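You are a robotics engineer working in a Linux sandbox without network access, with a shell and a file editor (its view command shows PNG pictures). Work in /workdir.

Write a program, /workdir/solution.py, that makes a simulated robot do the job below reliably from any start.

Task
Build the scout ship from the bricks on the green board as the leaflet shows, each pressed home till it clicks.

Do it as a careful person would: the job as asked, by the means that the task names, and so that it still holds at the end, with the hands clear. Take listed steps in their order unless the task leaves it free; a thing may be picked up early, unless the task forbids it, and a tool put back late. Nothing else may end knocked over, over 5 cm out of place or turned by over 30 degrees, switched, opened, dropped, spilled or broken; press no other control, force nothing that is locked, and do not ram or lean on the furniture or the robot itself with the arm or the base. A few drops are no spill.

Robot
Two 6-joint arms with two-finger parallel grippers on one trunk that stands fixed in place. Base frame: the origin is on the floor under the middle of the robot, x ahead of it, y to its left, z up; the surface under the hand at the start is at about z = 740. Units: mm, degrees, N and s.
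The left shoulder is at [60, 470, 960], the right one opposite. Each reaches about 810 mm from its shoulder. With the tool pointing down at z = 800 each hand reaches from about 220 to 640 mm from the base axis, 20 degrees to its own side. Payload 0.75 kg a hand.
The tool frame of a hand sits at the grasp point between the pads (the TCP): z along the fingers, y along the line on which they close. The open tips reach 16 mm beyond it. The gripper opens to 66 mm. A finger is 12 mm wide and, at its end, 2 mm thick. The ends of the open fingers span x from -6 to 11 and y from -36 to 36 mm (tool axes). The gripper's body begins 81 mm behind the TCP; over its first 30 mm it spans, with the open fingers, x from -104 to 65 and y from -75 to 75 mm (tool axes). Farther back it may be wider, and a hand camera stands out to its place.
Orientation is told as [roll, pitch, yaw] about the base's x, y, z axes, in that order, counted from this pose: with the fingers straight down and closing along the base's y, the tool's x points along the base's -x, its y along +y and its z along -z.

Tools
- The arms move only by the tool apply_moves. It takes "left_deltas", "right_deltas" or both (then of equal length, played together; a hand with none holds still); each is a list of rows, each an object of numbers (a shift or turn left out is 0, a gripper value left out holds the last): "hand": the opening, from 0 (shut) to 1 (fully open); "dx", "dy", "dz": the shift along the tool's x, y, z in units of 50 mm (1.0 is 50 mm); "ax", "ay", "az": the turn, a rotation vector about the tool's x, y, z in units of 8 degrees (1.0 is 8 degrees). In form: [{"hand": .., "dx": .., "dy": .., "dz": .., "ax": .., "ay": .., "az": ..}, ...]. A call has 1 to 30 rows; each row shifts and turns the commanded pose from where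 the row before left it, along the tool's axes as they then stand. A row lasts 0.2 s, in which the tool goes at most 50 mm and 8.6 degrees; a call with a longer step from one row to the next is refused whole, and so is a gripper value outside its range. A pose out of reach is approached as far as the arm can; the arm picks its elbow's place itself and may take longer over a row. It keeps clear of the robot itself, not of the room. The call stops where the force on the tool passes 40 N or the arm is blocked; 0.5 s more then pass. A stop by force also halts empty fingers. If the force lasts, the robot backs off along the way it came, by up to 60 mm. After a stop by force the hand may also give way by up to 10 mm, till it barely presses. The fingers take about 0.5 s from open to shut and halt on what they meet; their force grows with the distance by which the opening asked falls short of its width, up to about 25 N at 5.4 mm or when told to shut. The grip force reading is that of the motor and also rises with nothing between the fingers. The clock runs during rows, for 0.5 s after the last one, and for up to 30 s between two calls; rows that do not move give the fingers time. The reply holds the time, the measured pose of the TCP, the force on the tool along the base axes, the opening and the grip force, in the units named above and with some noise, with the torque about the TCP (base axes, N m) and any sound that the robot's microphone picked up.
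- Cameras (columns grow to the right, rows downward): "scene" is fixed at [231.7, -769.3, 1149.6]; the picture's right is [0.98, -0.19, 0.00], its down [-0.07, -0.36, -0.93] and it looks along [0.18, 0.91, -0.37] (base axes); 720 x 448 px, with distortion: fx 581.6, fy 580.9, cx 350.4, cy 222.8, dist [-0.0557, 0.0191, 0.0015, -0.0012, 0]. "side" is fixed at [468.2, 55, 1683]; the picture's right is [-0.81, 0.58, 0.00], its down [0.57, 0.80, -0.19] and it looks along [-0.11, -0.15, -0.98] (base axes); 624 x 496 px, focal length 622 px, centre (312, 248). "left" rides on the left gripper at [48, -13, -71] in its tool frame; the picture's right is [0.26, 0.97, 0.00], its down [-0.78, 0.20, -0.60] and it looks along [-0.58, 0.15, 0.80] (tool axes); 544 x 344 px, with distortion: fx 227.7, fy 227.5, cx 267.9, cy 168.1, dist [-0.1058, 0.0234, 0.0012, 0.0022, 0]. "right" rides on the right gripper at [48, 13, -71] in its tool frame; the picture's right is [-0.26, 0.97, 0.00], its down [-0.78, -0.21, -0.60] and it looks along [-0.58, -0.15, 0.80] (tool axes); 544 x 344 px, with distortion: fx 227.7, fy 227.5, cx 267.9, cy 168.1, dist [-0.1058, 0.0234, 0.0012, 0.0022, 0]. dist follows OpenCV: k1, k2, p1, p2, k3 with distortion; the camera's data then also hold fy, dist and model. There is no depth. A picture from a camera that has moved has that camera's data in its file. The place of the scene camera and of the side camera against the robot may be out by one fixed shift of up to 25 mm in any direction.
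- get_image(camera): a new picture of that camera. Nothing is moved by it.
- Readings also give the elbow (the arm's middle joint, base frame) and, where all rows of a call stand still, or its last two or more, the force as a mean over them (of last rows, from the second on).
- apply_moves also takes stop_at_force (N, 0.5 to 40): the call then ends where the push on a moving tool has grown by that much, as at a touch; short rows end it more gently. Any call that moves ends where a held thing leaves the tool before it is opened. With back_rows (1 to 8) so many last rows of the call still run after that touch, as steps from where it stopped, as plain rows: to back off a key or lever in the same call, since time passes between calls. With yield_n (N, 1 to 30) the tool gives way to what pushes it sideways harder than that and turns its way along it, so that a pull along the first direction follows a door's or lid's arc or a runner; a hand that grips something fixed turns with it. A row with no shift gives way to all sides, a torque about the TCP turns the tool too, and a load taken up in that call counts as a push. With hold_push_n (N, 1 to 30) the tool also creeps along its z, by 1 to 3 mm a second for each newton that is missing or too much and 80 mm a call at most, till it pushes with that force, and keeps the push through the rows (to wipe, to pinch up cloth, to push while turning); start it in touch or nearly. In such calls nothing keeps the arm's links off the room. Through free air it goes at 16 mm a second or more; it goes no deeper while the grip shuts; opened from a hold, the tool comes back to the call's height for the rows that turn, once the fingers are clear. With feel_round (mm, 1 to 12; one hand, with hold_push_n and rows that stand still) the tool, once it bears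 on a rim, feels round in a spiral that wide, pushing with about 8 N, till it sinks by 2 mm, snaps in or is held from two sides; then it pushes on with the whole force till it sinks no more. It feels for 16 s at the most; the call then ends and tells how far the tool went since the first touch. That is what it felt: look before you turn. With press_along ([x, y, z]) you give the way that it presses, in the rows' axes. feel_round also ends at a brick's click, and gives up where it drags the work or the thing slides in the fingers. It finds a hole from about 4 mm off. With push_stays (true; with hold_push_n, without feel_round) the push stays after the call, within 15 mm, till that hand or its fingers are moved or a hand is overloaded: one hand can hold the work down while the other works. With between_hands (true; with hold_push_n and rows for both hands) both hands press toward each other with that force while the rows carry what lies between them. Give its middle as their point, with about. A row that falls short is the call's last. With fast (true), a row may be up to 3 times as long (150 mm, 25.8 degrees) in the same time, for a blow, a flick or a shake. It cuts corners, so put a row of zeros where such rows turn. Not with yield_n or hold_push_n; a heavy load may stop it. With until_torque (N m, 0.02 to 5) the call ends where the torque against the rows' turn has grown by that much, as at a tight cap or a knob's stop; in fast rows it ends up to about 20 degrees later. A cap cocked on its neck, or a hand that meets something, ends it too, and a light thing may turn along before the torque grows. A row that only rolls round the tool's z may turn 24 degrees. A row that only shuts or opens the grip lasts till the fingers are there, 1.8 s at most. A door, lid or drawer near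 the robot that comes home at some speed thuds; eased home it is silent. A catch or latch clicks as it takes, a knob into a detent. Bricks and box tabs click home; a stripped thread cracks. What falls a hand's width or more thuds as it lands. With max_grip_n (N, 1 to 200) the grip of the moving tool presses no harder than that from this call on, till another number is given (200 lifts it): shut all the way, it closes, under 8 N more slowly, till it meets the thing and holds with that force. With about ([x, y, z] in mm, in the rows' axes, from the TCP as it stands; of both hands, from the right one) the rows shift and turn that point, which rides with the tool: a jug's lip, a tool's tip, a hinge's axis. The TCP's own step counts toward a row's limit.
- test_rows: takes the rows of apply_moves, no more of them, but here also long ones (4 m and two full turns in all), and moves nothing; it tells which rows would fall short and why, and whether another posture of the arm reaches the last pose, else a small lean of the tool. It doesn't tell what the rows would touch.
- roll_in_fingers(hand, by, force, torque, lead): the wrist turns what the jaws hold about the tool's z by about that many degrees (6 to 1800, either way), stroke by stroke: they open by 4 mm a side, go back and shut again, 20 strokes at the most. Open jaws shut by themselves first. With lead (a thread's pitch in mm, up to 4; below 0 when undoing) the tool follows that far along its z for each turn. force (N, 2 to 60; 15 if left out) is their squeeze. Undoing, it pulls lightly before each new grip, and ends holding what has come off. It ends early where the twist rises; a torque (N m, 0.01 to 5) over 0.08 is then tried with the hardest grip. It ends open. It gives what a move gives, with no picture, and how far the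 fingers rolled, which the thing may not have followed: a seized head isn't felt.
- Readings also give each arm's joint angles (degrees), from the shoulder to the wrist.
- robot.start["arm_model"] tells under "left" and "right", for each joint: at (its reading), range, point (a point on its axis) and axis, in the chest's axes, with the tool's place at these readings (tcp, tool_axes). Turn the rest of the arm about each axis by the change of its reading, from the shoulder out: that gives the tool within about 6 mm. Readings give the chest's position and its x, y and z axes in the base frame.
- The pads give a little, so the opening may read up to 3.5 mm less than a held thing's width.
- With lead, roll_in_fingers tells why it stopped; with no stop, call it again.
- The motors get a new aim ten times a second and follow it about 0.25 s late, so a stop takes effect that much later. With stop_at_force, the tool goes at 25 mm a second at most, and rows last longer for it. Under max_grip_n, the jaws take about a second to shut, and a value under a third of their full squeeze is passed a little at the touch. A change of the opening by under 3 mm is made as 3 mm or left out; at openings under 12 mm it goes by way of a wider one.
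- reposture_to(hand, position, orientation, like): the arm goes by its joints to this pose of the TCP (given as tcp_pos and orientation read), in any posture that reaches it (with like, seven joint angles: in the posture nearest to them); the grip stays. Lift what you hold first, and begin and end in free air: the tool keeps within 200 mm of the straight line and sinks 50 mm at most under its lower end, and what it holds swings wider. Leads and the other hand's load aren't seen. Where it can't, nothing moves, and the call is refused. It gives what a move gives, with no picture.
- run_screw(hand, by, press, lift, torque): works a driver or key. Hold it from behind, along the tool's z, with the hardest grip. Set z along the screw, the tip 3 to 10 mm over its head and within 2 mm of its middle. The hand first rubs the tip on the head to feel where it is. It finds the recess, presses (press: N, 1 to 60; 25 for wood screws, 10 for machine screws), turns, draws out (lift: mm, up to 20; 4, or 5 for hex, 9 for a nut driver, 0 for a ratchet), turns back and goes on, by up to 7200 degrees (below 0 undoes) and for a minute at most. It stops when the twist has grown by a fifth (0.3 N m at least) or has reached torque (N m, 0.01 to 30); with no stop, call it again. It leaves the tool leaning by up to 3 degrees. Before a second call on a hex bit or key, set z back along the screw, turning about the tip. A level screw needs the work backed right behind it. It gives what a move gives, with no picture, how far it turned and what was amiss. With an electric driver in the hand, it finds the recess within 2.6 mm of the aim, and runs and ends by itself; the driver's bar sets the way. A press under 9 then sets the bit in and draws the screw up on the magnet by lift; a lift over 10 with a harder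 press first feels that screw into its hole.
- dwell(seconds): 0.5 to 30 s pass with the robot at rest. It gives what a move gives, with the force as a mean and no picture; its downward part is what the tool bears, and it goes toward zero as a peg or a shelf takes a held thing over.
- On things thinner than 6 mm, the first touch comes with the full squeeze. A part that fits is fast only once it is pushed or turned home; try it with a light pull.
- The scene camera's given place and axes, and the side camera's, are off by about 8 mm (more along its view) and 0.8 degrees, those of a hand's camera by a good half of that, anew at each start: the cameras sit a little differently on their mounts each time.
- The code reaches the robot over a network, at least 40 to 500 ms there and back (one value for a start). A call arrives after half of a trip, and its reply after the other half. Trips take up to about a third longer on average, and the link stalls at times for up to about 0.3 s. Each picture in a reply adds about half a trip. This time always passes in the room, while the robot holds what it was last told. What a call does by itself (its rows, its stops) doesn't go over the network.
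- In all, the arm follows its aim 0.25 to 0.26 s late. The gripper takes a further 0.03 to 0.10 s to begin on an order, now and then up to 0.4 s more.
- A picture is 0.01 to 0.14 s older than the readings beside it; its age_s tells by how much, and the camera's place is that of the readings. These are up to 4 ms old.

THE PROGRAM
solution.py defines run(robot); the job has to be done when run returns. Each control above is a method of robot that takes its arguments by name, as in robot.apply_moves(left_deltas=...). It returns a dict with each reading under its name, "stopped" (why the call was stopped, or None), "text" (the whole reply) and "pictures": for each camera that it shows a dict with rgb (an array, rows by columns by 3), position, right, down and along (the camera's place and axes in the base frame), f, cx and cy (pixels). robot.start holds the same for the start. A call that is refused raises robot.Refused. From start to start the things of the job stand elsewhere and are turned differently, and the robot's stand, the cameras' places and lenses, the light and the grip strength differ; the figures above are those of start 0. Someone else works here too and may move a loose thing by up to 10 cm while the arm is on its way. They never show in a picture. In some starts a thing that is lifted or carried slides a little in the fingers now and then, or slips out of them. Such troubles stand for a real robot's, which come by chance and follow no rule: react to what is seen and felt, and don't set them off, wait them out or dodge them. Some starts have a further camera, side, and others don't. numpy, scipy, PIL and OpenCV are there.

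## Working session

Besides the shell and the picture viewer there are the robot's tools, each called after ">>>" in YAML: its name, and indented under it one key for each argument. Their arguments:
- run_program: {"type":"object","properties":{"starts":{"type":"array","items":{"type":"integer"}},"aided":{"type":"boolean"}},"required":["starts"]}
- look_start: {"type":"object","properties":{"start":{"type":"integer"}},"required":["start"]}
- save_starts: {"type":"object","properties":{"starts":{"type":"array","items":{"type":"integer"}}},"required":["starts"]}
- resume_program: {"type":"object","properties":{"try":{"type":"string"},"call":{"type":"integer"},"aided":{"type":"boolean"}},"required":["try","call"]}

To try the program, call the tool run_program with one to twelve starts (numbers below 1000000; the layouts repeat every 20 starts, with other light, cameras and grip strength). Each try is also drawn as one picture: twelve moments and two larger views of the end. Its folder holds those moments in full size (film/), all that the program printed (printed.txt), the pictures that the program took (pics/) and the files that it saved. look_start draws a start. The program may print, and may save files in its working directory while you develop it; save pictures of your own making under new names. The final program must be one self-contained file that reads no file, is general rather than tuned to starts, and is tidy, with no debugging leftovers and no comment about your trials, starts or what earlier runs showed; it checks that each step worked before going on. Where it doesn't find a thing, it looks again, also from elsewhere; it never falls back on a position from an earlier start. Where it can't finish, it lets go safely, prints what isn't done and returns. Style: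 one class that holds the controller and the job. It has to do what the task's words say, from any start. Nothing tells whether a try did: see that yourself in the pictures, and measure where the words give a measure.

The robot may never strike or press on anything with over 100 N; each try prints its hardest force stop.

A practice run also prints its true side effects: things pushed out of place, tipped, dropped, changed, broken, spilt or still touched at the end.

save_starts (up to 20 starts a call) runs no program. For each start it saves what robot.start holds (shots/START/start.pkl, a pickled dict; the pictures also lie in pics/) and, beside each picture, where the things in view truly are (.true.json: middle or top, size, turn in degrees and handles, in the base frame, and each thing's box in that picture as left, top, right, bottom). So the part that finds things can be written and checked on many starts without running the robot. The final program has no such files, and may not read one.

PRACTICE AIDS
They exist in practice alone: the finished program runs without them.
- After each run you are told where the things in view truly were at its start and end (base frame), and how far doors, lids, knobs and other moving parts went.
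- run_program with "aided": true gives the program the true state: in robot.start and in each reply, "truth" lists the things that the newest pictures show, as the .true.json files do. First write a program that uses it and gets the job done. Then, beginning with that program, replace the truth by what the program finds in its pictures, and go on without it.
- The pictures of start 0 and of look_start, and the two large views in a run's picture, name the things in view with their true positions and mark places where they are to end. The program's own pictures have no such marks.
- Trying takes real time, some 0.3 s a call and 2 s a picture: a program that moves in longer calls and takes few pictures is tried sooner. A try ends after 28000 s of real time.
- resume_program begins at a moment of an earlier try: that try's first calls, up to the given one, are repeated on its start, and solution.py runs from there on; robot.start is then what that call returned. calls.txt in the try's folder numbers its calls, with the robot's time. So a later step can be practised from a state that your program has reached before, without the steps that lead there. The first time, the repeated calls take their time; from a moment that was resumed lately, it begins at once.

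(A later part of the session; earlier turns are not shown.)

```bash
cd /workdir && cat dev/log.py && cat dev/x6.py && cat dev/mk.sh && cat dev/ed.py
```

```text
# ---- development only
import pickle, traceback, time
np.set_printoptions(precision=2,suppress=True,linewidth=200)
_F=open('o.txt','w')
def P(*a): print(*a,file=_F,flush=True)
_PICS=[]
def _wrap(name,after):
    f=getattr(ShipBuilder,name)
    def g(s,*a,**k):
        r=f(s,*a,**k); after(s,r,*a,**k); return r
    setattr(ShipBuilder,name,g)
def _digested(s,r,v,*a,**k):
    v.n=len(_PICS)
    d={k:getattr(v,k) for k in('hand','joints','opening','focal','centre','lens','pose')}; d['rgb']=v.rgb.astype(np.uint8)
    d.update(t=s.now['t'],mat=s.mat[v.hand],mount=s.mount(v.hand),mean=s.belief.mean.copy(),held=None if s.held is None else(s.held.colour,[k for k in SHAPES if SHAPES[k] is s.held.shape][0],s.held.pose.copy()),built=len(s.built),loose=[(b.colour,b.centre,b.pose) for b in s.loose])
    _PICS.append(v.n); pickle.dump(d,open(f'v{v.n:03d}.pkl','wb'))
    P(f"  view {v.n} t={s.now['t']:.0f}",v.hand[0],{k[0]:(int(t.hits),int(t.free)) for k,t in getattr(v,'fits',{}).items()},s.belief.mean[42:],len(s.loose))
_wrap('digest',_digested)
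def _fitted(s,r,b,vs):
    P('  fit',b.colour,b.centre,None if r is None else(round(r),b.flat,round(tilt_of(b.pose)),round(heading_of(b.pose))))
_wrap('fit',_fitted)
def sound(s): return [l for l in s.now['text'].split('\n') if ':' not in l or l.split(':')[0] not in s.now]
def sound(s): return [l for l in s.now['text'].split('\n') if not l.startswith(('t:','stops so','left_','right_','chest','left joints','right joints'))]
def _T(s): return f"t={s.now['t']:.0f}"
def _tr(s,col):
    return [(t['name'][:18],t['centre'],t.get('yaw'),t.get('tilt')) for t in s.now.get('truth',[]) if t['name'].startswith(col)]
_hear0=ShipBuilder.hear
def _hear(s,r):
    _hear0(s,r); z=sound(s)
    if 'pictures' in r and r['pictures'] and len(_PICS)>1: z=[l for l in z if 'heard' in l]
    if z: P('   ',_T(s),z)
ShipBuilder.hear=_hear
def _pre(name,before):
    f=getattr(ShipBuilder,name)
    def g(s,*a,**k):
        before(s,*a,**k); return f(s,*a,**k)
    setattr(ShipBuilder,name,g)
def _adding(s,p): s.part=p; P('=====',p.colour,p.seat[:3,3],_T(s))
_pre('add',_adding)
_pre('take',lambda s,b,g:P('TAKE',_T(s),b.colour,g.hand,'cost',round(g.cost),'open',round(g.opening),'tooltilt',round(180-tilt_of(g.brick_pose@g.pose)),'q',s.reach(g.hand,g.brick_pose@g.pose).round(),'want',step_between(frame(DOWN),inverse(g.pose))))
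_wrap('take',lambda s,r,b,g:P('  held',step_between(frame(DOWN),s.held.pose),s.opening(g.hand)))
_wrap('showing',lambda s,r,v,p:P('  showing',v.n,round(r,2)))
_wrap('set_fingers',lambda s,r,h,w,**k:P('    fingers',round(w),s.opening(h),'z',round(carry(s.tool(h),PAD)[2],2)))
_pre('close_on',lambda s,b,p,g:P('    close goal z',round(carry(p@g.pose,PAD)[2],2)))
for _n in('locate_plate','set_down','hover','land','press','let_go','recover','search'): _pre(_n,lambda s,*a,_n=_n:P(_n.upper(),_T(s)))
def _where(s,h):
    if not hasattr(s,'part'): return None
    T=inverse(s.seat(s.part))@s.tool(h)
    o=step_between(np.eye(4),T@s.held.pose) if s.held else carry(T,PAD)-[0,0,11.3]
    return o if np.abs(o[:2]).max()<15 else None
def _sent(s,r,h,*a,**k):
    o=_where(s,h)
    if o is not None and o[2]<20: P('     ',_T(s),o,s.now[h+'_contact_force'],s.opening(h))
_wrap('send',_sent)
def _seen(s,r,h,n=False):
    if n: P('      seen',_where(s,h))
_wrap('look',_seen)
_wrap('check_grip',lambda s,r,v:P('  grip',v.n,round(s.held.score),np.r_[(carry(s.held.pose,MIDDLE)-carry(s.held.expected,MIDDLE))[::2],step_between(s.held.expected,s.held.pose)[4]],s.opening(s.held.hand)))
_wrap('land',lambda s,r,p:P('  landed',s.off_seat(p),'inhand',(carry(s.held.pose,MIDDLE)-carry(s.held.expected,MIDDLE))[::2],s.now[s.held.hand+'_contact_force']))
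_wrap('slide',lambda s,r,p,pl,l:P('  slid',_T(s),pl,s.off_seat(p),s.now[s.held.hand+'_contact_force']))
_wrap('push',lambda s,r,h,a,m,o:P('  pushed',_T(s),round(r,2),_where(s,h),'clicks',s.clicks))
_print=print
def print(*a,**k):
    _print(*a,**k)
    if not k: _print('PRINT',*a,file=_F,flush=True)
class _Count:
    def __init__(s,r): s._r=r; s.n=0; s.start=r.start; s.Refused=r.Refused
    def __getattr__(s,k):
        f=getattr(s._r,k)
        def g(**a): s.n+=1; return f(**a)
        return g
class _Pk(pickle.Pickler):
    def persistent_id(s,o): return 'cycle' if isinstance(o,cycle) else next((k for k in SHAPES if SHAPES[k] is o),None)
class _Un(pickle.Unpickler):
    def persistent_load(s,k): return cycle(SEEKING) if k=='cycle' else SHAPES[k]
def _snap(s,name,*a):
    d={k:v for k,v in vars(s).items() if k not in('robot','now','troubles')}
    with open(f's{s.robot.n:04d}.pkl','wb') as f: _Pk(f).dump((d,a))
    P('  SNAP',name,s.robot.n)
for _n in('add','build_in','set_down'): _pre(_n,lambda s,*a,_n=_n:_snap(s,_n,*a))
def restore(robot,run,n):
    s=ShipBuilder(_Count(robot)); d,a=_Un(open(f'/workdir/runs/{run}/s{n:04d}.pkl','rb')).load(); vars(s).update(d); s.robot.n=n
    return s,a
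def run(robot):
    try: ShipBuilder(_Count(robot)).build()
    except Exception: P(traceback.format_exc()); print('EXC')
def run(robot):
    x=robot.start['left_tcp_pos']; t=robot.start['t']
    run_,n=CASES[min(CASES,key=lambda k:abs(k-t))]
    s,(part,grip)=restore(robot,run_,n); _PICS.extend([0]*300); s.part=part
    try:
        h=grip.hand; s.held=None; s.anchor(h); s.look_at_ship(h); s.look_at_ship(h)
        axes=min((about_z(a)@DOWN for a in(0,180)),key=lambda A:np.abs(A-grip.pose[:3,:3]).sum())
        s.set_fingers(h,0)
        def over(x,y,z): return s.seat(part)@frame(axes,[x,y,HEIGHT+STUD_HEIGHT+z]-axes@PAD)
        def touch(x,y,F):
            s.go(h,over(x,y,7),5); s.settle(h,over(x,y,5),.8,3); s.go(h,over(x,y,0),2,False)
            aim=s.aim[h]; s.send(h,[aim+s.bend_for(h,-4*UP)]*3); o=_where(s,h); 
            if F: s.push(h,aim,F,3.5)
            s.go(h,over(x,y,6),3,False); return o
        pts=[p for p in part.shape.studs if abs(p[0])>5 or len(part.shape.studs)<5]
        off=0 if len(part.shape.studs)>4 else 2
        H=[touch(p[0]+off,p[1],0) for p in pts]
        print('heights',[(tuple(p),None if o is None else tuple(o.round(1))) for p,o in zip(pts,H)])
        for i in np.argsort([-o[2] for o in H]):
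            c=s.clicks; touch(pts[i][0]+off,pts[i][1],34); print('pressed',pts[i],'click',s.clicks>c)
            if s.clicks>c: break
        H=[touch(p[0]+off,p[1],0) for p in pts]
        print('heights',[round(o[2],1) for o in H])
    except Exception: P(traceback.format_exc()); print('EXC')
cd /workdir && cat src/*.py dev/log.py "$@" > solution.py && python3 -m py_compile solution.py && echo built
import re
A,B,C,D,E_,F=['/workdir/src/'+n for n in('a_geometry.py','b_vision.py','c_belief.py','d_bricks.py','e_room.py','f_job.py')]
L='/workdir/dev/log.py'
def sub(path, old, new):
    s=open(path).read(); assert s.count(old)==1,(path,old[:70],s.count(old)); open(path,'w').write(s.replace(old,new))
def method(name, new, path=F):
    """replace a whole method / function"""
    s=open(path).read()
    m=re.search(r'^( *)def '+name+r'\(',s,re.M); assert m,name
    ind=m[1]; n=re.search(r'\n\n(?:\n(?=\S)|(?= {0,%d}\S))'%len(ind),s[m.start():])
    end=m.start()+n.start()+1 if n else len(s)
    open(path,'w').write(s[:m.start()]+new.lstrip('\n')+s[end:])
```

```bash
cd /workdir && sed -n 283,566p src/f_job.py
```

```text
            cost = strain(joints)
            if cost < np.inf:
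                eye = (pose @ MOUNT[hand])[:3, 3]
                apart = min((angle_between(eye - target, view.pose[:3, 3] - target) for view in unlike), default=90)
                cost += 10 * rank + lean + .08 * np.abs(joints - here).max() + 4 * max(42 - apart, 0)
                options.append((cost, joints, pose))
        for _, joints, pose in sorted(options, key=lambda option: option[0]):
            if hand_clearance(room, [pose], FULL_OPENING) > 12:
                return joints
        raise RuntimeError(f"the {hand} hand has no place to look from")

    def look_at(self, hand, target, height, unlike=(), nudged=False):
        self.use(hand)
        self.travel(hand, self.viewpoint(hand, target, height, unlike), None if self.held else FULL_OPENING)
        return self.look(hand, nudged)

    @staticmethod
    def nearer_hand(point):
        return HANDS[int(point[1] < 0)]

    def locate_board(self):
        """Finds the cameras' mounts and the board from high above, looking from elsewhere till all is found."""
        views = []
        for x, y in ((280, 130), (330, 260), (370, 40), (250, 20)):
            for hand, side in zip(HANDS, (1, -1)):
                self.use(hand)
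                self.travel(hand, backward(hand, frame(DOWN, (x, side * y, 1030))), FULL_OPENING)
                view = self.picture(hand)
                mat, share = mat_colour(view.rgb)
                balance(view, mat)
                mount = fit_mount(view) if share > .03 else None
                if mount is not None:
                    self.mat[hand], self.belief.mount[hand] = mat, mount
                    views.append(self.prepare(view))
            if len(self.mat) == len(HANDS):
                score, place = find_board(self.belief, views)
                set_slab(self.belief, "board", place, (15, 15, 4))
                if score > .65 and any(["board" in self.digest(view).fitting for view in views]):
                    return
        raise RuntimeError("the green board wasn't found")

    def locate_plate(self):
        """Finds the plate on the board, anew if it has been moved, and turned the way that its ship shows."""
        former = self.belief.mean[PART["plate"]][2]
        for x, y in ((0, -40), (-110, -20), (110, -20), (0, 30), (0, -110)):
            self.belief.known.discard("plate")
            target, views = carry(self.slab("board"), np.array([x, y, 0])), []
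            for _ in range(2):
                views.append(self.look_at(self.nearer_hand(target), target, 150, views))
            score, (x, y, heading) = find_plate(self.belief, views)
            if score < .35:
                continue
            for half_turns in np.round((former - heading) / 180) + np.arange(2 if self.built else 1):
                set_slab(self.belief, "plate", (x, y, heading + 180 * half_turns), (8, 8, 5))
                view = self.look_at(self.active, self.slab("plate")[:3, 3], 90, nudged=True)
                if "plate" in view.fitting and (not self.built or self.showing(view, self.built) > .5):
                    self.plate_lost = False
                    return
        raise RuntimeError("the plate wasn't found")

    def get_bearings(self):
        """Finds the board and the plate, and learns how the arms stray from their readings."""
        for hand in HANDS:
            self.anchor(hand)
        self.locate_board()
        self.locate_plate()
        self.last_seen = self.slab("plate")[:3, 3]
        for hand in (self.active, HANDS[self.active == "left"]):
            views = []
            for _ in range(3):
                views.append(self.look_at(hand, self.slab("plate")[:3, 3], 90, views))

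    def showing(self, view, parts):
        """The share of these parts' visible tops and slopes that has the right colour in a picture."""
        plate, shares = inverse(view.pose) @ self.slab("plate"), []
        for part in parts:
            points = carry(part.seat, part.shape.skin)
            pixels = project(view, carry(plate, points))[None]
            free = unblocked(points, inverse(plate)[:3, 3], self.built) & (sample(view.handful, pixels, 1)[0] < .1)
            shares += list(sample(evidence(view, part.colour, 0), pixels)[0][free] > 0)
        return np.mean(shares) if len(shares) > 5 else 0

    def survey(self, height=150):
        for x in (-220, 0, 200):
            target = carry(self.slab("board"), np.array([x, -50, 0]))
            target[0] = max(target[0], 280)
            self.look_at(self.nearer_hand(target), target, height)

    def fit(self, brick, views):
        """Sets a loose brick's kind and pose from close pictures; returns by how much these beat the next best."""
        radius = max(SHAPES[kind].radius for kind in KINDS[brick.colour])
        centre = crossing([make_sighting(view, brick.colour, brick.centre, radius + 8) for view in views], brick.centre[2])
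        if centre is None:
            return None
        sightings = [make_sighting(view, brick.colour, centre, radius + 10) for view in views]
        sightings = [sighting for sighting in sightings if sighting.free.sum() > 500]
        rim = box_distance(carry(inverse(self.slab("board")), centre), BOARD_HALF)
        levels = [level for level, near in ((TABLE_TOP, rim > -2), (BOARD_TOP, rim < 6),
                                            (LEVEL["plate"] + STUD_HEIGHT, self.on_plate(centre))) if near]
        may_lean = -8 < rim < radius + 4 or box_clearance(self.room(brick), centre) < radius + 4
        fits = [fit for kind in KINDS[brick.colour] for fit in fit_brick(SHAPES[kind], sightings, centre, levels, may_lean)]
        best = max(fits, key=lambda fit: fit.score)
        areas = colour_areas(best, sightings)
        if best.score < .6 * best.shape.half.prod() or max(areas.values()) > 2.5 * areas[brick.colour]:
            return None
        brick.shape, brick.pose, brick.flat, brick.centre = best.shape, best.pose, best.flat, carry(best.pose, MIDDLE)
        brick.distance = 150
        return best.score - max((fit.score for fit in fits if fit.shape is not best.shape
                                 or turn_between(best.shape, best.pose, fit.pose) > 20), default=0)

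    def inspect(self, brick, hand):
        """Looks at a brick from several sides till its pose is plain; False if no brick is there."""
        views = []
        while len(views) < 4:
            views.append(self.look_at(hand, brick.centre, 50, views))
            if not any(brick is other for other in self.loose):
                return False
            if len(views) > 1:
                lead = self.fit(brick, views)
                if lead is None or lead > 18:
                    break
        if lead is None:
            self.loose = [other for other in self.loose if other is not brick]
            return False
        brick.seen_by.add(hand)
        self.loose = [other for other in self.loose if other is brick or np.linalg.norm(other.centre - brick.centre) > 10]
        for other in self.loose:
            if other is not brick and other.pose is None and np.linalg.norm(other.centre - brick.centre) < 50:
                self.fit(other, views)
        return True

    def search(self, colour, around):
        """Looks over the board and the table round it, from a point outward, till a brick of this colour shows."""
        known = [brick for brick in self.loose if brick.colour == colour]
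        board = self.slab("board")
        targets = [carry(board, np.array([x, y, 0.])) for x in range(-260, 261, 130) for y in (-140, -45, 50)]
        targets = [np.maximum(target, [270, -np.inf, 0]) for target in [around] + targets]
        self.searches, self.missing = self.searches + 1, colour
        for target in sorted(targets, key=lambda target: np.linalg.norm(target - around)):
            views = []
            for _ in range(2 if target is targets[0] or self.searches % 2 == 0 else 1):
                views.append(self.look_at(self.nearer_hand(target), target, 110, views))
            if any(b.colour == colour and not any(b is k for k in known) for b in self.loose):
                return

    def find(self, part):
        """A closely inspected loose brick for this part of the ship."""
        seat = self.seat(part)[:3, 3]
        for _ in range(14):
            likely = [brick for brick in self.loose if brick.colour == part.colour
                      and (brick.shape is part.shape or not brick.seen_by)]
            if not likely:
                self.search(part.colour, self.last_seen)
                continue
            brick = min(likely, key=lambda b: np.linalg.norm(b.centre - seat) + 400 / b.count
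                        + 300 * (b.shape is not part.shape) + 500 * (b.shape is not None and b.shape is not part.shape))
            self.last_seen = brick.centre
            hand = min(HANDS, key=lambda h: max(np.linalg.norm((brick.centre - SHOULDER[h])[:2]) - 590, 0) * 10
                       + np.linalg.norm(seat - SHOULDER[h]))
            if (brick.seen_by or self.inspect(brick, hand)) and brick.shape is part.shape:
                return brick
        raise RuntimeError(f"no {part.colour} brick of the right kind was found")

    # ------------------------------------------------------------ planning

    def effort(self, hand, pose):
        """The strain of working at a pose and of coming to it from above and along the fingers."""
        return max(strain(self.reach(hand, p)) for p in (pose, shifted(z=30) @ pose, pose @ shifted(z=-30)))

    def picking(self, hand, room, pose, grip):
        """The cost of taking a brick that lies at this pose, and the opening to come in with."""
        cost = self.effort(hand, pose @ grip.pose)
        if cost == np.inf:
            return cost, None
        way = [pose @ grip.pose @ shifted(z=-back) for back in (0, 5, 11, 19, 30)]
        return min((cost + 14 - spare + crowding(hand_clearance(room, way, grip.width + spare)), grip.width + spare)
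                   for spare in (14, 10, 6))

    def seat_grips(self, part, room):
        """The grips, by either hand, with which a brick can be brought to its seat."""
        grips = []
        for hand, grip in product(HANDS, upright_grips(part.shape)):
            pose = self.seat(part) @ grip.pose
            cost = grip.cost + self.effort(hand, pose)
            if cost < np.inf:
                gap = min(hand_clearance(room, [pose], grip.width + spare) for spare in (2, 9))
                grips.append(Record(**{**vars(grip), "hand": hand, "cost": cost + crowding(gap + .5)}))
        return [grip for grip in grips if grip.cost < np.inf]

    def building_grip(self, shape, pose, grips, room, seen_by=HANDS):
        """The best of these grips for a brick that stands upright at this pose, or None."""
        best = None
        for grip, angle in product(sorted(grips, key=lambda grip: grip.cost), shape.alike):
            cost = grip.cost + 10 * (grip.hand not in seen_by)
            if best is None or cost < best.cost:
                turned = pose @ frame(about_z(angle))
                more, opening = self.picking(grip.hand, room, turned, grip)
                if cost + more < (np.inf if best is None else best.cost):
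                    best = Record(**{**vars(grip), "cost": cost + more, "opening": opening, "brick_pose": turned})
        return best

    def set_down_plan(self, hand, shape, in_hand, origin, grips, room):
        """Where and how to put a brick down so that it is nearer to being built in with these grips, or None."""
        spots, gaps = free_spots(room)

        def span(side):
            return np.linalg.norm((spots - SHOULDER[side])[:, :2], axis=1)

        builder = min(grips, key=lambda grip: grip.cost).hand if grips else hand
        costs = (.05 * np.linalg.norm(spots - origin, axis=1) + 1.5 * np.maximum(42 - gaps, 0)
                 + 8 * (spots[:, 2] < BOARD_TOP) + sum(.3 * np.maximum(np.abs(span(side) - 470) - 70, 0)
                                                       for side in (hand, builder)))
        chosen = []
        for index in np.argsort(costs):
            if len(chosen) < 6 and all(np.linalg.norm(spots[index] - spots[other]) > 30 for other in chosen):
                chosen.append(index)
        options, roll = [], self.joints(hand)[5]
        for release, index, heading in product(releases(shape, in_hand)[:6], chosen, range(0, 360, 20)):
            place = frame(about_z(heading), spots[index])
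            joints = self.reach(hand, place @ release.tool)
            cost = release.cost + costs[index] + strain(joints)
            if cost < np.inf:
                askew = abs(place[:3, 0] @ unit((spots[index] - SHOULDER[hand]) * [1, 1, 0]))
                options.append(Record(tool=place @ release.tool, rest=place @ release.rest, upright=release.upright,
                                      cost=cost + .01 * abs(joints[5] - roll) + 30 * askew * (not release.upright)))
        best = None
        for option in sorted(options, key=lambda option: option.cost)[:120]:
            if best is not None and option.cost > best.cost - 5:
                break
            way = [option.tool @ shifted(z=-back) for back in (0, 10, 20, 30)]
            option.cost += self.effort(hand, option.tool) + crowding(hand_clearance(room, way, FULL_OPENING / 2) + 2)
            if option.upright and option.cost < np.inf:
                onward = self.building_grip(shape, option.rest, grips, room)
                option.cost += 100 if onward is None else .3 * onward.cost
            if option.cost < (np.inf if best is None else best.cost):
                best = option
        return best

    def righting_grip(self, brick, grips, room, rolls):
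        """The best grip for putting a brick down again, upright and in reach of these grips, or None."""
        options = []
        for grip in any_grips(brick.shape, brick.pose, rolls):
            in_hand, ways = squared(inverse(grip.pose), grip.closing), None
            for hand in HANDS:
                cost, opening = self.picking(hand, room, brick.pose, grip)
                if cost < np.inf and (ways := ways or releases(brick.shape, in_hand)):
                    cost += grip.cost + 10 * (hand not in brick.seen_by)
                    options.append((cost + ways[0].cost, in_hand, Record(
                        **{**vars(grip), "cost": cost}, hand=hand, opening=opening, brick_pose=brick.pose)))
        best = None
        for least, in_hand, grip in sorted(options, key=lambda option: option[0])[:8]:
            if best is None or least < best.cost - 30:
                plan = self.set_down_plan(grip.hand, brick.shape, in_hand, brick.centre, grips, room)
                grip.cost += np.inf if plan is None else plan.cost
                if grip.cost < (np.inf if best is None else best.cost):
                    best = grip
        return best

    # ------------------------------------------------------------ handling a brick

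    def take(self, brick, grip):
        """Grips a brick and lifts it."""
        hand, pose = grip.hand, grip.brick_pose
        self.use(hand)
        self.travel(hand, self.reach(hand, pose @ grip.pose @ shifted(z=-30)), grip.opening)
        self.go(hand, pose @ grip.pose @ shifted(z=-17), 7)
        sighting = make_sighting(self.look(hand), brick.colour, brick.centre, brick.shape.radius + 10)
        prior = (resting(brick.shape, pose, carry(pose, brick.shape.hull)[:, 2].min()) if brick.flat
                 else (pose, np.diag(np.repeat([1., 1.], 3) ** -2.)))
        pose = refine(brick.shape, [sighting], pose, prior)
        brick.seen_by = set()
        if likeness(brick.shape, sighting, inverse(sighting.camera) @ pose) < -40:
            brick.pose = None
            raise RuntimeError(f"the {brick.colour} brick isn't where it was")
        self.close_on(brick, pose, grip)

    def close_on(self, brick, pose, grip):
        """Shuts the fingers on a brick that lies at this pose, once they are at the right depth, and lifts it."""
        hand, goal, short = grip.hand, pose @ grip.pose, 1.3
        self.settle(hand, goal @ shifted(z=-12), 1.2, 3)
        for retries in range(4, -1, -1):
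            self.go(hand, goal @ shifted(z=-short - 3.5), 4)
            self.go(hand, goal @ shifted(z=-short), 3)
            for gripping in (False, True):
```

```bash
cd /workdir && cat src/e_room.py && sed -n 1,126p src/a_geometry.py
```

```text
# ---------------------------------------------------------------- room for the hands

PAD = np.array([4.55, 0, TIP])
BODY = np.array([[x, y, z] for x, half, levels in (
    (-112, 24, (-85, -150)), (-70, 24, (-85,)), (65, 25, (-68, -90)), (28, 75, (-75, -111)), (-28, 75, (-75, -111)),
    (-33, 60, (-40,)), (27, 60, (-40,)), (-45, 45, (-220,)), (45, 45, (-220,)))
    for y in np.linspace(-half, half, 5) for z in levels], float)
LOWEST_ANGLES = np.array([-100., -40, 22, -85, 18, -170])
HIGHEST_ANGLES = np.array([100., 68, 150, 85, 122, 170])
PITCHES = (0, 12, -12, 24, -24, 32, -32, 38, -38, 44, -44, 50, -50)


def hand_points(opening):
    """Points on the hand (tool axes), and the room that each needs beyond what the fingertips need."""
    corners = np.vstack([finger_points(opening, side, (0, 3, 6, 10, 15, 22, 30, 40)) for side in (-1, 1)])
    points = np.vstack([corners, corners.reshape(-1, 2, 2, 3).mean(1).reshape(-1, 3), BODY])
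    return points, np.minimum(.07 * (TIP - points[:, 2]), 7)


def brick_box(shape, pose):
    half = np.r_[shape.half, (HEIGHT + STUD_HEIGHT) / 2]
    return Record(pose=pose @ shifted(z=half[2]), half=half, rounding=0.)


def box_clearance(room, points):
    return np.min([box_distance(carry(inverse(box.pose), points), box.half) - box.rounding for box in room.boxes]
                  + [np.full(points.shape[:-1], np.inf)], 0)


def clearance(room, points):
    """The distance of points from the table, the board, the leaflet behind it, the robot's stand and the boxes."""
    on_board = carry(inverse(room.board), points)
    x, z = points[..., 0], points[..., 2]
    gaps = [z - TABLE_TOP, box_distance(on_board + 4 * UP, np.r_[BOARD_HALF, 4]),
            .85 * (BOARD_HALF[1] + 18 + .6 * (z - TABLE_TOP) - on_board[..., 1]), np.maximum(x - 185, z - 838)]
    return np.minimum(np.min(gaps, 0), box_clearance(room, points))


def hand_clearance(room, poses, opening):
    points, slack = hand_points(opening)
    return (clearance(room, np.array([carry(pose, points) for pose in poses])) - slack).min()


def strain(joints):
    """0 for an easy posture, more toward the arm's limits, and infinite beyond them."""
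    if joints is None or (joints < LOWEST_ANGLES).any() or (joints > HIGHEST_ANGLES).any():
        return np.inf
    return np.square(np.maximum(16 - np.minimum(joints - LOWEST_ANGLES, HIGHEST_ANGLES - joints), 0)).sum() / 8


def in_steps(hand, stops, pace, swing=8.):
    """Joint angles from the first stop on through the others, at most so many mm and degrees of the tool apart."""
    path = []
    for first, last in zip(stops, stops[1:]):
        count, excess = 1, 1.
        while excess >= 1:
            count = int(np.ceil(count * excess))
            leg = np.linspace(first, last, count + 1)
            poses = [forward(hand, joints) for joints in leg]
            steps = np.array([step_between(a, b) for a, b in zip(poses, poses[1:])])
            excess = max(np.linalg.norm(steps[:, :3], axis=1).max() / pace,
                         np.linalg.norm(steps[:, 3:], axis=1).max() / swing) * 1.0001
        path += list(leg[1:])
    return path


def grip_at(point, closing, approach):
    """The tool's pose that puts the middle between its fingertips on a point."""
    axes = np.c_[np.cross(closing, approach), closing, approach]
    return frame(axes, point - axes @ PAD)


def upright_grips(shape):
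    """Ways to hold a brick by its long sides for building, with the fingertips clear of the studs below it."""
    for pitch, side in product((0, 8, -8, 15, -15, 22, -22), (1, -1)):
        point, closing = np.array([.8, 0, 4.6 + 4.6 * abs(np.sin(np.radians(pitch)))]), np.array([0., side, 0.])
        yield Record(pose=grip_at(point, closing, about_y(pitch) @ -UP), closing=closing, width=2 * shape.half[1],
                     cost=abs(pitch))


def any_grips(shape, pose, rolls):
    """Ways to hold a brick that lies anyhow; a roll leans the fingers toward one of the two faces they take."""
    down = -pose[2, :3]
    for axis, side, pitch, roll, depth in product((0, 1), (1, -1), PITCHES, rolls, (1.5, 0, -1.5)):
        closing = np.eye(3)[axis] * side
        if abs(closing @ down) > .6:
            continue
        approach = turn(pitch * closing) @ unit(down - closing * (closing @ down))
        point = MIDDLE
        if shape.sloped:
            point = np.array([0, 0, 2.5] if axis == 0 else [-1.5, 0, 4.2])
            if axis == 0 and abs(approach[1]) < .55:
                continue
        lean = turn(roll * np.cross(closing, approach))
        yield Record(pose=grip_at(point + depth * approach, lean @ closing, lean @ approach), closing=closing,
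                     width=2 * shape.half[axis], cost=.2 * abs(pitch) + 2 * abs(roll) + 3 * (1.5 - depth)
                     + 20 * abs(closing @ down) + 10 * (shape.sloped > axis))


def crowding(gap):
    """The cost of passing things this closely."""
    return 3 * max(3 - gap, 0) ** 2 if gap > .5 else np.inf


def pressing_pose(shape, grip):
    """The tool's pose, in the brick's frame and turned as in this grip, with each fingertip on a row of studs."""
    axes, x = grip[:3, :3], shape.studs[:, 0].mean()
    if abs(axes[2, 0]) < .07:
        return frame(axes, [x, 0, HEIGHT + STUD_HEIGHT] - axes @ PAD)
    low_corner = [-4.8 * np.sign(axes[2, 0]), 0, 0]
    toward = np.sign((axes @ low_corner)[0])
    x = min(shape.studs[:, 0], key=lambda column: abs(column - x - toward))
    return frame(axes, [x + .8 * toward, 0, HEIGHT + STUD_HEIGHT] - axes @ (PAD + low_corner))


def topple(shape, axes):
    """For a brick let go at this attitude, free to roll about y: the angle it falls through, and its lead on
    the attitude from which it would fall the other way."""
    points = (shape.hull - MIDDLE + np.array([1.3, 0, .5]) * shape.sloped) @ axes.T
    angles = np.radians(np.arange(-120, 121, 2))
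    heights = (np.outer(np.sin(angles), points[:, 0]) - np.outer(np.cos(angles), points[:, 2])).max(1)
    way = 1 if heights[61] < heights[59] else -1
    fall = np.argmax(np.diff(heights[60::way]) > 0)
    return 2 * way * fall, 2 * np.argmax(np.diff(heights[60 + way * fall::-way]) < 0) - 2 * fall


def releases(shape, in_hand):
    """Ways to let go of a held brick on level ground at the origin, those that leave it most upright first."""
    points, slack = hand_points(FULL_OPENING / 2)
    options = []
    for pitch in PITCHES:
        tool = frame(about_y(pitch) @ DOWN)
        tool = shifted(*-carry(tool @ in_hand, MIDDLE)) @ tool
        foot = carry(tool @ in_hand, shape.hull)[:, 2].min()
        drop = max(1 + foot - (carry(tool, points)[:, 2] - slack).min(), 0)
        fall, lead = topple(shape, (tool @ in_hand)[:3, :3])
        rest = resting(shape, frame(about_y(fall)) @ tool @ in_hand, 0)[0]
        upright = tilt_of(rest) < 20
        if drop < 4:
            options.append(Record(tool=shifted(z=drop - foot) @ tool, rest=rest, upright=upright, cost=(
                .2 * abs(pitch) + 4 * drop + .5 * abs(fall) + 2 * max(22 - lead, 0)
                + (not upright) * (60 + tilt_of(rest)))))
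    return sorted(options, key=lambda option: option.cost)


def free_spots(room):
    """Places on the mat and on the table before the robot, with the room that a brick would have there."""
    spots = ground_grid((420, 0), (150, 420), 12, BOARD_TOP).reshape(-1, 3)
    on_board = carry(inverse(room.board), spots)
    rim = box_distance(on_board, BOARD_HALF)
    spots[rim > 0, 2] = TABLE_TOP
    gaps = np.min([box_clearance(room, spots + 3 * UP), np.abs(rim) + 10 * (rim < 0),
                   BOARD_HALF[1] - 30 - on_board[:, 1]], 0)
    keep = (gaps > 24) & ((rim < 0) | (np.abs(spots[:, 1]) < 130))
    return spots[keep], gaps[keep]

"""Builds the scout ship from the loose bricks, guided by the two hand cameras.

Units are mm, degrees and N. A pose is a 4 x 4 matrix. A brick's frame lies in the
middle of its underside, with x along its length or the way its slope faces.
"""
from itertools import cycle, islice, product
from types import SimpleNamespace as Record

import cv2
import numpy as np
from scipy.spatial.transform import Rotation

# ---------------------------------------------------------------- frames


def turn(vector):
    return cv2.Rodrigues(np.radians(np.array(vector, float)))[0]


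def about_x(angle):
    return turn([angle, 0, 0])


def about_y(angle):
    return turn([0, angle, 0])


def about_z(angle):
    return turn([0, 0, angle])


def frame(rotation=np.eye(3), origin=(0, 0, 0)):
    pose = np.eye(4)
    pose[:3, :3], pose[:3, 3] = rotation, origin
    return pose


def shifted(x=0, y=0, z=0):
    return frame(origin=(x, y, z))


def inverse(pose):
    return frame(pose[:3, :3].T, -pose[:3, :3].T @ pose[:3, 3])


def moved(step):
    """The pose made by a shift and a rotation vector."""
    return frame(turn(step[3:]), step[:3])


def step_between(first, second):
    """The shift and rotation vector that lead from one pose to another, in the first's axes."""
    change = inverse(first) @ second
    return np.r_[change[:3, 3], Rotation.from_matrix(change[:3, :3]).as_rotvec(degrees=True)]


def carry(pose, points):
    return points @ pose[:3, :3].T + pose[:3, 3]


def unit(vectors):
    return vectors / np.maximum(np.linalg.norm(vectors, axis=-1, keepdims=True), 1e-9)


def angle_between(first, second):
    return np.degrees(np.arccos(np.clip(unit(first) @ unit(second), -1, 1)))


def tilt_of(pose):
    return angle_between(pose[:3, 2], UP)


def heading_of(pose):
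    return np.degrees(np.arctan2(pose[1, 0], pose[0, 0]))


def box_distance(points, half):
    """Signed distance of points from a box centred on the origin."""
    beyond = np.abs(points[..., :len(half)]) - half
    return np.linalg.norm(np.maximum(beyond, 0), axis=-1) + np.minimum(beyond.max(-1), 0)


UP = np.array([0., 0., 1.])
DOWN = np.diag([-1., 1., -1.])

# ---------------------------------------------------------------- the arms

HANDS = ("left", "right")
SHOULDER = {"left": np.array([60., 470., 960.]), "right": np.array([60., -470., 960.])}
UPPER_ARM, UPPER_ARM_BEND, FOREARM, WRIST_TO_TCP = 305.82, 11.2, 300., 199.8
MOUNT = {"left": moved([48.05, -12.7, -71.8, -31.15, -23.97, 72.43]),
         "right": moved([48.15, 12.9, -71.1, -25.68, -33.38, 100.8])}
FULL_OPENING, TIP = 66., 16.


def forward(hand, joints):
    base, shoulder, elbow, twist, pitch, roll = joints
    swing = about_z(base)
    forearm = swing @ about_y(shoulder + elbow)
    wrist = UPPER_ARM * swing @ about_y(shoulder + UPPER_ARM_BEND)[:, 2] + FOREARM * forearm[:, 2]
    tool = forearm @ about_z(twist) @ about_y(pitch) @ about_z(roll)
    return frame(tool, SHOULDER[hand] + wrist + WRIST_TO_TCP * tool[:, 2])


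def backward(hand, pose):
    """The elbow-up joint angles that reach a pose, or None."""
    wrist = pose[:3, 3] - WRIST_TO_TCP * pose[:3, 2] - SHOULDER[hand]
    span = np.linalg.norm(wrist)
    if not 100 < span < UPPER_ARM + FOREARM:
        return None
    base = np.degrees(np.arctan2(wrist[1], wrist[0]))
    slant = angle_between(wrist, UP)
    squares = UPPER_ARM ** 2 - FOREARM ** 2
    upper = slant - np.degrees(np.arccos((span ** 2 + squares) / (2 * UPPER_ARM * span)))
    fore = slant + np.degrees(np.arccos((span ** 2 - squares) / (2 * FOREARM * span)))
    rest = (about_z(base) @ about_y(fore)).T @ pose[:3, :3]
    wrist_angles = np.degrees([np.arctan2(rest[1, 2], rest[0, 2]), np.arccos(np.clip(rest[2, 2], -1, 1)),
                               np.arctan2(rest[2, 1], -rest[2, 0])])
    return np.r_[base, upper - UPPER_ARM_BEND, fore - upper + UPPER_ARM_BEND, wrist_angles]


def finger_points(opening, side, heights):
    """Corners of one finger's cross-sections at these distances behind its tip (tool axes)."""
    return np.array([[x, side * (opening / 2 + y), TIP - h] for h in heights
                     for x in (9.43 + .204 * h, -.31 - .36 * h) for y in (.1 * h, 2.2 + .422 * h)])
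```

```bash
cd /workdir && ls runs | tail -22 && cat dev/lg.sh && for r in $(ls runs | grep '^033'); do echo "== $r"; cat runs/$r/printed.txt | cut -c1-260; done
```

```text
025_start18
025_start5
025_start7
026_start21
026_start22
026_start23
026_start24
026_start26
026_start27
026_start28
026_start29
026_start30
026_start34
026_start36
026_start37
027_start29
028_start29
029_start22
030_start24
031_start29
032_start22
033_start24
grep -v "^  view\|^      t=\|^      seen\|SNAP\|^  held" /workdir/runs/$1/o.txt | cut -c1-${2:-130}
== 033_start24
heights [((np.float64(-4.0), np.float64(-4.0)), (np.float64(-1.1), np.float64(-5.6), np.float64(1.0))), ((np.float64(-4.0), np.float64(4.0)), (np.float64(-2.0), np.float64(4.7), np.float64(1.4)))]
pressed [-4.  4.] click True
heights [np.float64(0.1), np.float64(0.2)]
```

```bash
cd /workdir && cat src/c_belief.py && sed -n 1,110p src/d_bricks.py
```

```text
# ---------------------------------------------------------------- where the hands, the board and the plate are

TABLE_TOP, BOARD_TOP, PLATE_THICKNESS = 740., 748., 3.2
BOARD_HALF, MAT_HALF, PLATE_HALF = np.array([200., 110.]), np.array([194., 103.9]), np.array([40., 32.])
# One Kalman filter holds, for each hand, its joint offsets, a fixed shift, the error of its camera
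# mount and a drift that is forgotten as the arm moves; and x, y and heading of the board and the plate.
PART = {"left": slice(0, 21), "right": slice(21, 42), "board": slice(42, 45), "plate": slice(45, 48)}
DRIFT = np.repeat([.7, .3], 3)
LEVEL = {"board": BOARD_TOP, "plate": BOARD_TOP + PLATE_THICKNESS}


def new_belief():
    hand = np.r_[.7, .7, .7, 2.5, 1.5, 2.5, 3, 3, 3, .4, .4, .4, .3, .3, .3, DRIFT]
    return Record(mean=np.zeros(48), spread=np.diag(np.r_[hand, hand, np.ones(6)] ** 2), mount=dict(MOUNT),
                  known=set(), last={})


def tool_pose(mean, hand, joints):
    """Where the tool truly is when the motors read these angles."""
    errors = mean[PART[hand]]
    pose = forward(hand, joints + errors[:6])
    return frame(turn(errors[18:]) @ pose[:3, :3], pose[:3, 3] + errors[6:9] + errors[15:18])


def joints_for(mean, hand, pose):
    """The motor angles that truly bring the tool to a pose, or None."""
    errors = mean[PART[hand]]
    joints = backward(hand, frame(turn(-errors[18:]) @ pose[:3, :3], pose[:3, 3] - errors[6:9] - errors[15:18]))
    return None if joints is None else joints - errors[:6]


def camera_pose(belief, view, mean=None):
    mean = belief.mean if mean is None else mean
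    return tool_pose(mean, view.hand, view.joints) @ belief.mount[view.hand] @ moved(mean[PART[view.hand]][9:15])


def slab_pose(mean, name):
    x, y, heading = mean[PART[name]]
    return frame(about_z(heading), (x, y, LEVEL[name]))


def set_slab(belief, name, place, spread):
    part = PART[name]
    belief.mean[part] = place
    belief.spread[part, :] = belief.spread[:, part] = 0
    belief.spread[part, part] = np.diag(np.square(spread))
    belief.known.add(name)


def age(belief, view):
    """Lets the belief loosen by how far the hand has gone since its last picture."""
    now = forward(view.hand, view.joints)
    step = step_between(belief.last.get(view.hand, now), now)
    belief.last[view.hand] = now
    keep = np.exp(-(np.linalg.norm(step[:3]) + np.linalg.norm(step[3:]) + 2) / 250)
    drift = np.arange(48)[PART[view.hand]][15:]
    belief.mean[drift] *= keep
    belief.spread[drift, :] *= keep
    belief.spread[:, drift] *= keep
    belief.spread[drift, drift] += (1 - keep ** 2) * DRIFT ** 2
    for name, creep in (("board", [.1, .1, .02]), ("plate", [.2, .2, .2])):
        belief.spread[PART[name], PART[name]] += np.diag(np.square(creep))


def plate_edges(eye):
    return slab_edges(PLATE_HALF, (.4, -1.2), eye, 2, 1.)


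def plate_shift(belief, view, ship):
    """The small shift and turn by which a picture shows the plate to have been nudged."""
    to_camera, plate = inverse(camera_pose(belief, view)), slab_pose(belief.mean, "plate")
    eye = inverse(to_camera @ plate)[:3, 3]
    marks = [(plate_edges(eye), view.hidden)] + ([(ship_edges(ship, eye), view.handful)] if ship else [])
    shifts = np.vstack([ground_grid((0, 0), (half, half), cell, 0.).reshape(-1, 3) for half, cell in ((4, .5), (15, 1))])
    options = []
    for angle in np.arange(-9, 9.1, 1.5):
        seen = to_camera @ plate @ frame(about_z(angle))
        score = sum(edge_support(view, seen, edges, shifts @ to_camera[:3, :3].T, hidden) for edges, hidden in marks)
        score -= .5 * np.log1p(np.square(shifts).sum(1) + angle ** 2)
        options.append((score.max(), *shifts[score.argmax(), :2], angle))
    return np.array(max(options)[1:])


def absorb(belief, view, names, reaches, ship):
    """Corrects the belief by the edges of the named slabs and the ship; returns how well each slab fits."""
    def seen(mean, name):
        return inverse(camera_pose(belief, view, mean)) @ slab_pose(mean, name)

    mean, sureness = belief.mean.copy(), np.linalg.inv(belief.spread)
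    lever, fits = {}, {}
    for name in names:
        lever[name] = np.zeros((6, 48))
        for i in np.r_[PART[view.hand], PART[name]]:
            lever[name][:, i] = step_between(seen(mean, name), seen(mean + .01 * np.eye(48)[i], name)) / .01
    for reach in reaches:
        matrix, vector = sureness.copy(), sureness @ (belief.mean - mean)
        for name in names:
            pose = seen(mean, name)
            eye = inverse(pose)[:3, 3]
            if name == "board":
                edges, image = slab_edges(MAT_HALF, (0, 0), eye, 5, 2.), view.green
            else:
                edges, image = plate_edges(eye), -view.green
            fits[name] = edge_terms(view, image, pose, edges, reach, .07, view.hidden)
            terms = [fits[name]]
            if name == "plate" and ship and reach <= 3:
                terms.append(edge_terms(view, view.tones, pose, ship_edges(ship, eye), reach, 10, view.handful))
            matrix += lever[name].T @ sum(t.matrix for t in terms) @ lever[name]
            vector += lever[name].T @ sum(t.vector for t in terms)
        mean += np.linalg.solve(matrix, vector)
    belief.mean, belief.spread = mean, np.linalg.inv(matrix)
    return fits


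def map_ground(view, board, plate):
    """Adds where a picture shows the mat and the plate, how bright the plate is and how warm the table's colour."""
    view.on_mat, view.on_plate, on_table = np.zeros((3, *view.bright.shape), np.float32)
    paint_slab(view.on_plate, view, inverse(view.pose) @ plate, PLATE_HALF + 3)
    paint_slab(view.on_mat, view, inverse(view.pose) @ board, MAT_HALF - 1)
    paint_slab(on_table, view, inverse(view.pose) @ board @ shifted(y=-40), BOARD_HALF + [100, 40])
    paint_slab(on_table, view, inverse(view.pose) @ board, BOARD_HALF + 8, 0)
    view.on_mat *= 1 - view.on_plate
    bare = view.bright[(view.on_plate > view.hidden) & (view.green < .15)]
    view.plate_bright = np.median(bare) + .25 if len(bare) else 0
    warmth = (view.red - view.blue)[(on_table > view.hidden) & ~view.glaring]
    view.table_warmth = np.clip(np.median(warmth), .22, .38) if len(warmth) > 500 else .3


def ground_grid(centre, half, cell, level):
    xs, ys = (np.arange(-h, h + .1, cell) + c for c, h in zip(centre, half))
    return np.stack(np.broadcast_arrays(xs[None, :], ys[:, None], level), -1)


def on_ground(belief, view, image, grid):
    """A picture's map laid out on points of the table, and where the picture shows these."""
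    points = carry(inverse(camera_pose(belief, view)), grid)
    pixels = project(view, points)
    shown = (sample(view.hidden, pixels, 1) < .1) & (points[..., 2] > .55 * np.linalg.norm(points, axis=-1))
    return sample(image, pixels) * shown, shown


def best_rectangle(votes, grid, half, band):
    """Score, x, y and heading of the rectangle that holds the most votes and has the fewest around it."""
    cell = grid[0, 1, 0] - grid[0, 0, 0]
    size = cell * np.ceil((np.hypot(*half) + band) / cell)
    patch, found = ground_grid((0, 0), (size, size), cell, 0.), []
    for heading in range(0, 180, 3):
        distance = box_distance(patch @ about_z(heading), half)
        kernel = ((distance < 0) * 2. - (distance < band)).astype(np.float32)
        score = cv2.filter2D(votes.astype(np.float32), -1, kernel, borderType=cv2.BORDER_CONSTANT)
        at = np.unravel_index(score.argmax(), score.shape)
        found.append((score[at] / (distance < 0).sum(), *grid[at][:2], heading))
    return max(found)


def greenness(view):
    """+1 on the mat, -1 off it."""
    return np.clip((view.green - .15) / .06, -1, 1)


def find_board(belief, views):
    grid = ground_grid((420, 0), (400, 650), 5, BOARD_TOP)
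    maps = [on_ground(belief, view, np.maximum(greenness(view), -.7), grid) for view in views]
    votes = sum(m for m, _ in maps) / np.maximum(sum(shown for _, shown in maps), 1)
    score, x, y, heading = best_rectangle(votes, grid, MAT_HALF, 30)
    far_side = about_z(heading)[:2, 1] @ [x, y] > 0
    return score, (x, y, heading if far_side else heading - 180)


def find_plate(belief, views):
    board = slab_pose(belief.mean, "board")
    grid = ground_grid(board[:2, 3], (250, 250), 2.5, LEVEL["plate"])
    maps = []
    for view in views:
        grey = (np.hypot(view.red, view.blue - .02) < .15) & (view.bright > -.8)
        vivid = np.hypot(view.red, view.blue) > .65
        maps.append(on_ground(belief, view, np.select([grey, vivid], [1, 0], -1).astype(np.float32), grid))
    votes = sum(m for m, _ in maps) / np.maximum(sum(shown for _, shown in maps), 1)
    votes[carry(inverse(board), grid)[..., 1] > BOARD_HALF[1]] = 0
    score, *place = best_rectangle(votes, grid, PLATE_HALF, 8)
    return score, place

# ---------------------------------------------------------------- bricks

HEIGHT, LIP, WALL, STUD_RADIUS, STUD_HEIGHT = 9.6, 1.7, 1.4, 2.4, 1.7
MIDDLE = np.array([0, 0, HEIGHT / 2])
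HOLLOW, STUD_TOP, STUD_SIDE = 8, 9, 10
KINDS = {"white": ("2x3", "2x4"), "yellow": ("2x2",), "purple": ("2x2",), "orange": ("slope",), "blue": ("slope",),
         "black": ("slope",), "red": ("slope",)}
COLOURLESS = ("white", "black")
IN_GLARE = {"red": "reddish", "orange": "reddish", "yellow": "yellowish", "blue": "bluish", "black": "sheen"}


def make_shape(length, sloped=False):
    """A brick two studs wide: its faces, samples on its edges, its studs and the turns that leave it alike."""
    half = np.array([4 * length - .1, 7.9])
    front = [(half[0], LIP), (0, HEIGHT)] if sloped else [(half[0], HEIGHT)]
    profile = np.array([(-half[0], 0), (half[0], 0), *front, (-half[0], HEIGHT)])
    count = len(profile)
    rings = [np.insert(profile, 1, side * half[1], axis=1) for side in (-1, 1)]
    sides = np.roll(rings[0], -1, 0) - rings[0]
    normals = np.vstack([unit(np.cross([0, 1, 0], sides)), [[0, -1, 0], [0, 1, 0]]])
    lines = [(rings[0][i], rings[1][i], (i - 1) % count, i) for i in range(count)]
    lines += [(rings[k][i], rings[k][(i + 1) % count], i, count + k) for k in (0, 1) for i in range(count)]
    samples = []
    for first, last, *faces in lines:
        pieces = int(np.ceil(np.linalg.norm(last - first) / 2))
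        samples += [(first + (last - first) * (i + .5) / pieces, (last - first) / pieces, faces) for i in range(pieces)]
    points, spans, faces = map(np.array, zip(*samples))
    studs = np.array([(x, y) for x in np.arange(4 - 4 * length, 0 if sloped else 4 * length, 8.) for y in (-4, 4)])
    spokes = np.array([about_z(angle)[:, 0] for angle in range(0, 360, 45)] * len(studs))
    rims = np.repeat(np.c_[studs, np.full(len(studs), HEIGHT + STUD_HEIGHT)], 8, 0) + STUD_RADIUS * spokes
    corners = np.vstack(rings)
    skin = np.array([(x, y, np.interp(x, *profile[:1:-1].T)) for x in np.arange(2 - 4 * length, 4 * length, 2)
                     for y in range(-6, 7, 2)])
    rests = [UP, np.array([0., 1., 0.]), np.array([1., 0., 0.])]
    rests += [np.array([0., -1., 0.]), about_y(-140)[:, 2], -UP] if sloped else [-UP]
    return Record(half=half, sloped=sloped, normals=normals, offsets=(corners @ normals.T).max(0), corners=corners,
                  points=points, spans=spans, faces=faces, studs=studs, rims=rims, spokes=spokes,
                  hull=np.vstack([corners, rims]), skin=skin, radius=np.hypot(*half), rests=rests,
                  tubes=np.array([(x, 0) for x in np.arange(8 - 4 * length, 4 * length, 8.)]),
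                  alike=[0] if sloped else [0, 90, 180, 270] if length == 2 else [0, 180])


SHAPES = {"2x2": make_shape(2), "2x3": make_shape(3), "2x4": make_shape(4), "slope": make_shape(2, sloped=True)}


def colour_score(view, colour):
    """Above 0 where a pixel has this colour; it is sure from 1 on."""
    red, blue, bright = view.red, view.blue, view.bright
    margins = {
        "red": lambda: [(red - .45) / .1, (.25 - blue) / .1, (blue + .1 + .22 * red) / .07],
        "orange": lambda: [(red - .32 + .12 * blue) / .05, (-blue - .1 - .25 * red) / .07],
        "yellow": lambda: [(-blue - .6) / .1, (.32 - .12 * blue - red) / .05],
        "blue": lambda: [(blue - .15) / .1, (blue - red - .4) / .1, (-.03 - red) / .1],
        "purple": lambda: [(blue - .2) / .1, (red + .01) / .07],
        "white": lambda: [(view.table_warmth - .12 + .1 * view.on_mat - red + blue) / .06, (.15 - blue) / .05,
                          (.14 - view.green) / .05, (.2 - red) / .05, np.where(view.glaring, (blue + .1) / .05, 1),
                          (bright - np.where(view.on_plate, view.plate_bright, -.7)) / .15],
        "black": lambda: [(-.7 - bright) / .25, (.35 - np.abs(blue)) / .1, (.35 - red) / .1,
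                          np.maximum((.2 - view.green) / .07, (-.95 - bright) / .2)],
        "reddish": lambda: [np.maximum(red - .36, red + blue - .06) / .06, (red - .12) / .05, (.2 - blue) / .1],
        "yellowish": lambda: [(-blue - np.where(view.on_mat, .3, .53)) / .07, (.6 - red) / .1],
        "bluish": lambda: [(blue - .08 - .12 * view.on_plate) / .07, (.1 - red) / .1],
        "sheen": lambda: [view.on_mat * 2 - 1, (.13 - view.green) / .05, (.35 - np.abs(blue)) / .1, (.4 - red) / .1,
                          (.15 - bright) / .1],
        "ground": lambda: [np.maximum(np.minimum((view.green - .17) / .05, (.02 - blue) / .07),
                                      np.min([(-blue - .14) / .05, (blue + .62) / .1, (.44 - red) / .07], 0))],
    }
    return np.clip(np.min(margins[colour](), 0), -1, 1)


def evidence(view, colour, hidden):
    """+1 where the picture shows this colour, -1 where it shows the ground, 0 where it can't tell."""
    own = np.maximum(colour_score(view, colour), colour_score(view, IN_GLARE.get(colour, colour)))
    against = np.maximum(colour_score(view, "ground") * (.45 + .55 * view.on_mat if colour == "white" else 1), .15)
    return (np.where(own > -1, np.maximum(own, 0) + np.minimum(own, 0) * against, -against)
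            * (1 - hidden)).astype(np.float32)


def cast(shape, eye, lines):
    """For sight lines from `eye` (brick frame): the face that each meets (-1: none) and where."""
    closing = lines @ shape.normals.T
    closing[np.abs(closing) < 1e-9] = 1e-9
    reach = (shape.offsets - shape.normals @ eye) / closing
    entering = np.where(closing < 0, reach, -np.inf)
    hit = entering.max(1) < np.where(closing > 0, reach, np.inf).min(1)
    return np.where(hit, entering.argmax(1), -1), eye + lines * np.maximum(entering.max(1), 0)[:, None]


def through_studs(shape, eye, lines, radius=STUD_RADIUS):
    """For sight lines: whether each passes through a stud, and whether it enters by the stud's top."""
    rise = np.where(np.abs(lines[:, 2:]) < 1e-6, 1e-6, lines[:, 2:])
    top, foot = ((eye + lines * (level - eye[2]) / rise)[:, None, :2] - shape.studs
                 for level in (HEIGHT + STUD_HEIGHT, HEIGHT))
    span = foot - top
    share = np.clip(-(top * span).sum(-1) / np.maximum((span * span).sum(-1), 1e-9), 0, 1)
    return ((np.linalg.norm(top + share[..., None] * span, axis=-1) < radius).any(1),
            (np.linalg.norm(top, axis=-1) < radius).any(1) & (eye[2] > HEIGHT))


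def brick_edges(shape, eye, creases):
    """Samples on a brick's outline as seen from `eye`, with or without the creases inside it."""
    facing = (shape.normals @ eye > shape.offsets)[shape.faces]
    outline = facing[:, 0] != facing[:, 1]
    keep = (facing.any(1) if creases else outline) & ~through_studs(shape, eye, unit(shape.points - eye))[0]
    lines = unit(shape.rims - eye)
    proud = (cast(shape, eye, lines)[0] < 0) & ~through_studs(shape, eye, lines, STUD_RADIUS - .1)[0] | \
        (cast(shape, eye, lines)[0] < 0) & (shape.spokes @ (MIDDLE - eye) * (eye[2] - HEIGHT) > 0)
    return Record(points=np.vstack([shape.points[keep], shape.rims[proud]]),
                  along=np.vstack([unit(shape.spans[keep]), np.cross(UP, shape.spokes[proud])]),
                  outward=np.vstack([shape.normals[shape.faces[keep]].sum(1), shape.spokes[proud] + UP]),
```

```bash
cd /workdir && for r in runs/02[56]_*; do awk -v R=$r '/^LET_GO/{lg=1} /^TAKE|^=====/{lg=0} /close goal z/{if(lg){cg=1}} /^  view/{if(cg){print R, substr($0,1,90); cg=0}}' $r/o.txt; done | sed 's/runs\///' | head -50; cat dev/pushes.py | head -30
```

```text
026_start22   view 66 t=459 l {'b': (33, 33)} [484.57  -9.34 -89.81 434.43  34.12 -18.65] 7
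026_start24   view 104 t=802 r {'b': (63, 63)} [ 381.27 -124.96  -89.92  358.95 -195.75   94.61] 5
026_start29   view 26 t=209 l {'b': (94, 101)} [478.47  90.45 -89.79 414.33 116.77 -19.23] 9
026_start34   view 24 t=173 r {'b': (54, 54), 'p': (77, 77)} [ 331.1  -203.63 -134.65  296.14 -168.61 
026_start36   view 25 t=179 l {'b': (46, 46), 'p': (69, 69)} [386.7   88.84 -89.82 337.34  88.14  91.3
026_start36   view 91 t=554 l {'b': (34, 34), 'p': (90, 90)} [386.55  88.83 -89.82 330.21  80.15  87.8
026_start36   view 97 t=621 l {'b': (41, 41), 'p': (94, 94)} [386.69  88.84 -89.8  323.65  77.81  85.4
"""pushes.py runs...: for each push the (z,force) steps"""
import sys,re,glob
for pat in sys.argv[1:]:
  for f in sorted(glob.glob(f'runs/{pat}/o.txt')):
    print('##',f.split('/')[1]); seq=[]; col=''; tip=''
    for l in open(f):
        if l.startswith('====='): col=l.split()[1]
        if l.startswith('  held'): tip=-float(re.findall(r'-?\d+\.?\d*',l)[2])-16
        if l.startswith(('  slid','PRESS')): seq=[]; kind='P' if l.startswith('PRESS') else 's'
        m=re.match(r'\s+t=\d+ \[([^\]]*)\] \[([^\]]*)\] ([\d.]+)',l)
        if m: seq.append(f"{float(m[1].split()[2]):.1f}/{float(m[2].split(',')[2]):.0f}")
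        if 'click' in l and 'heard' in l: seq.append('CLICK')
        if l.startswith('  pushed'): print(f'{col:6s} tip{tip:4.1f} {kind}',' '.join(seq[-9:]))
```

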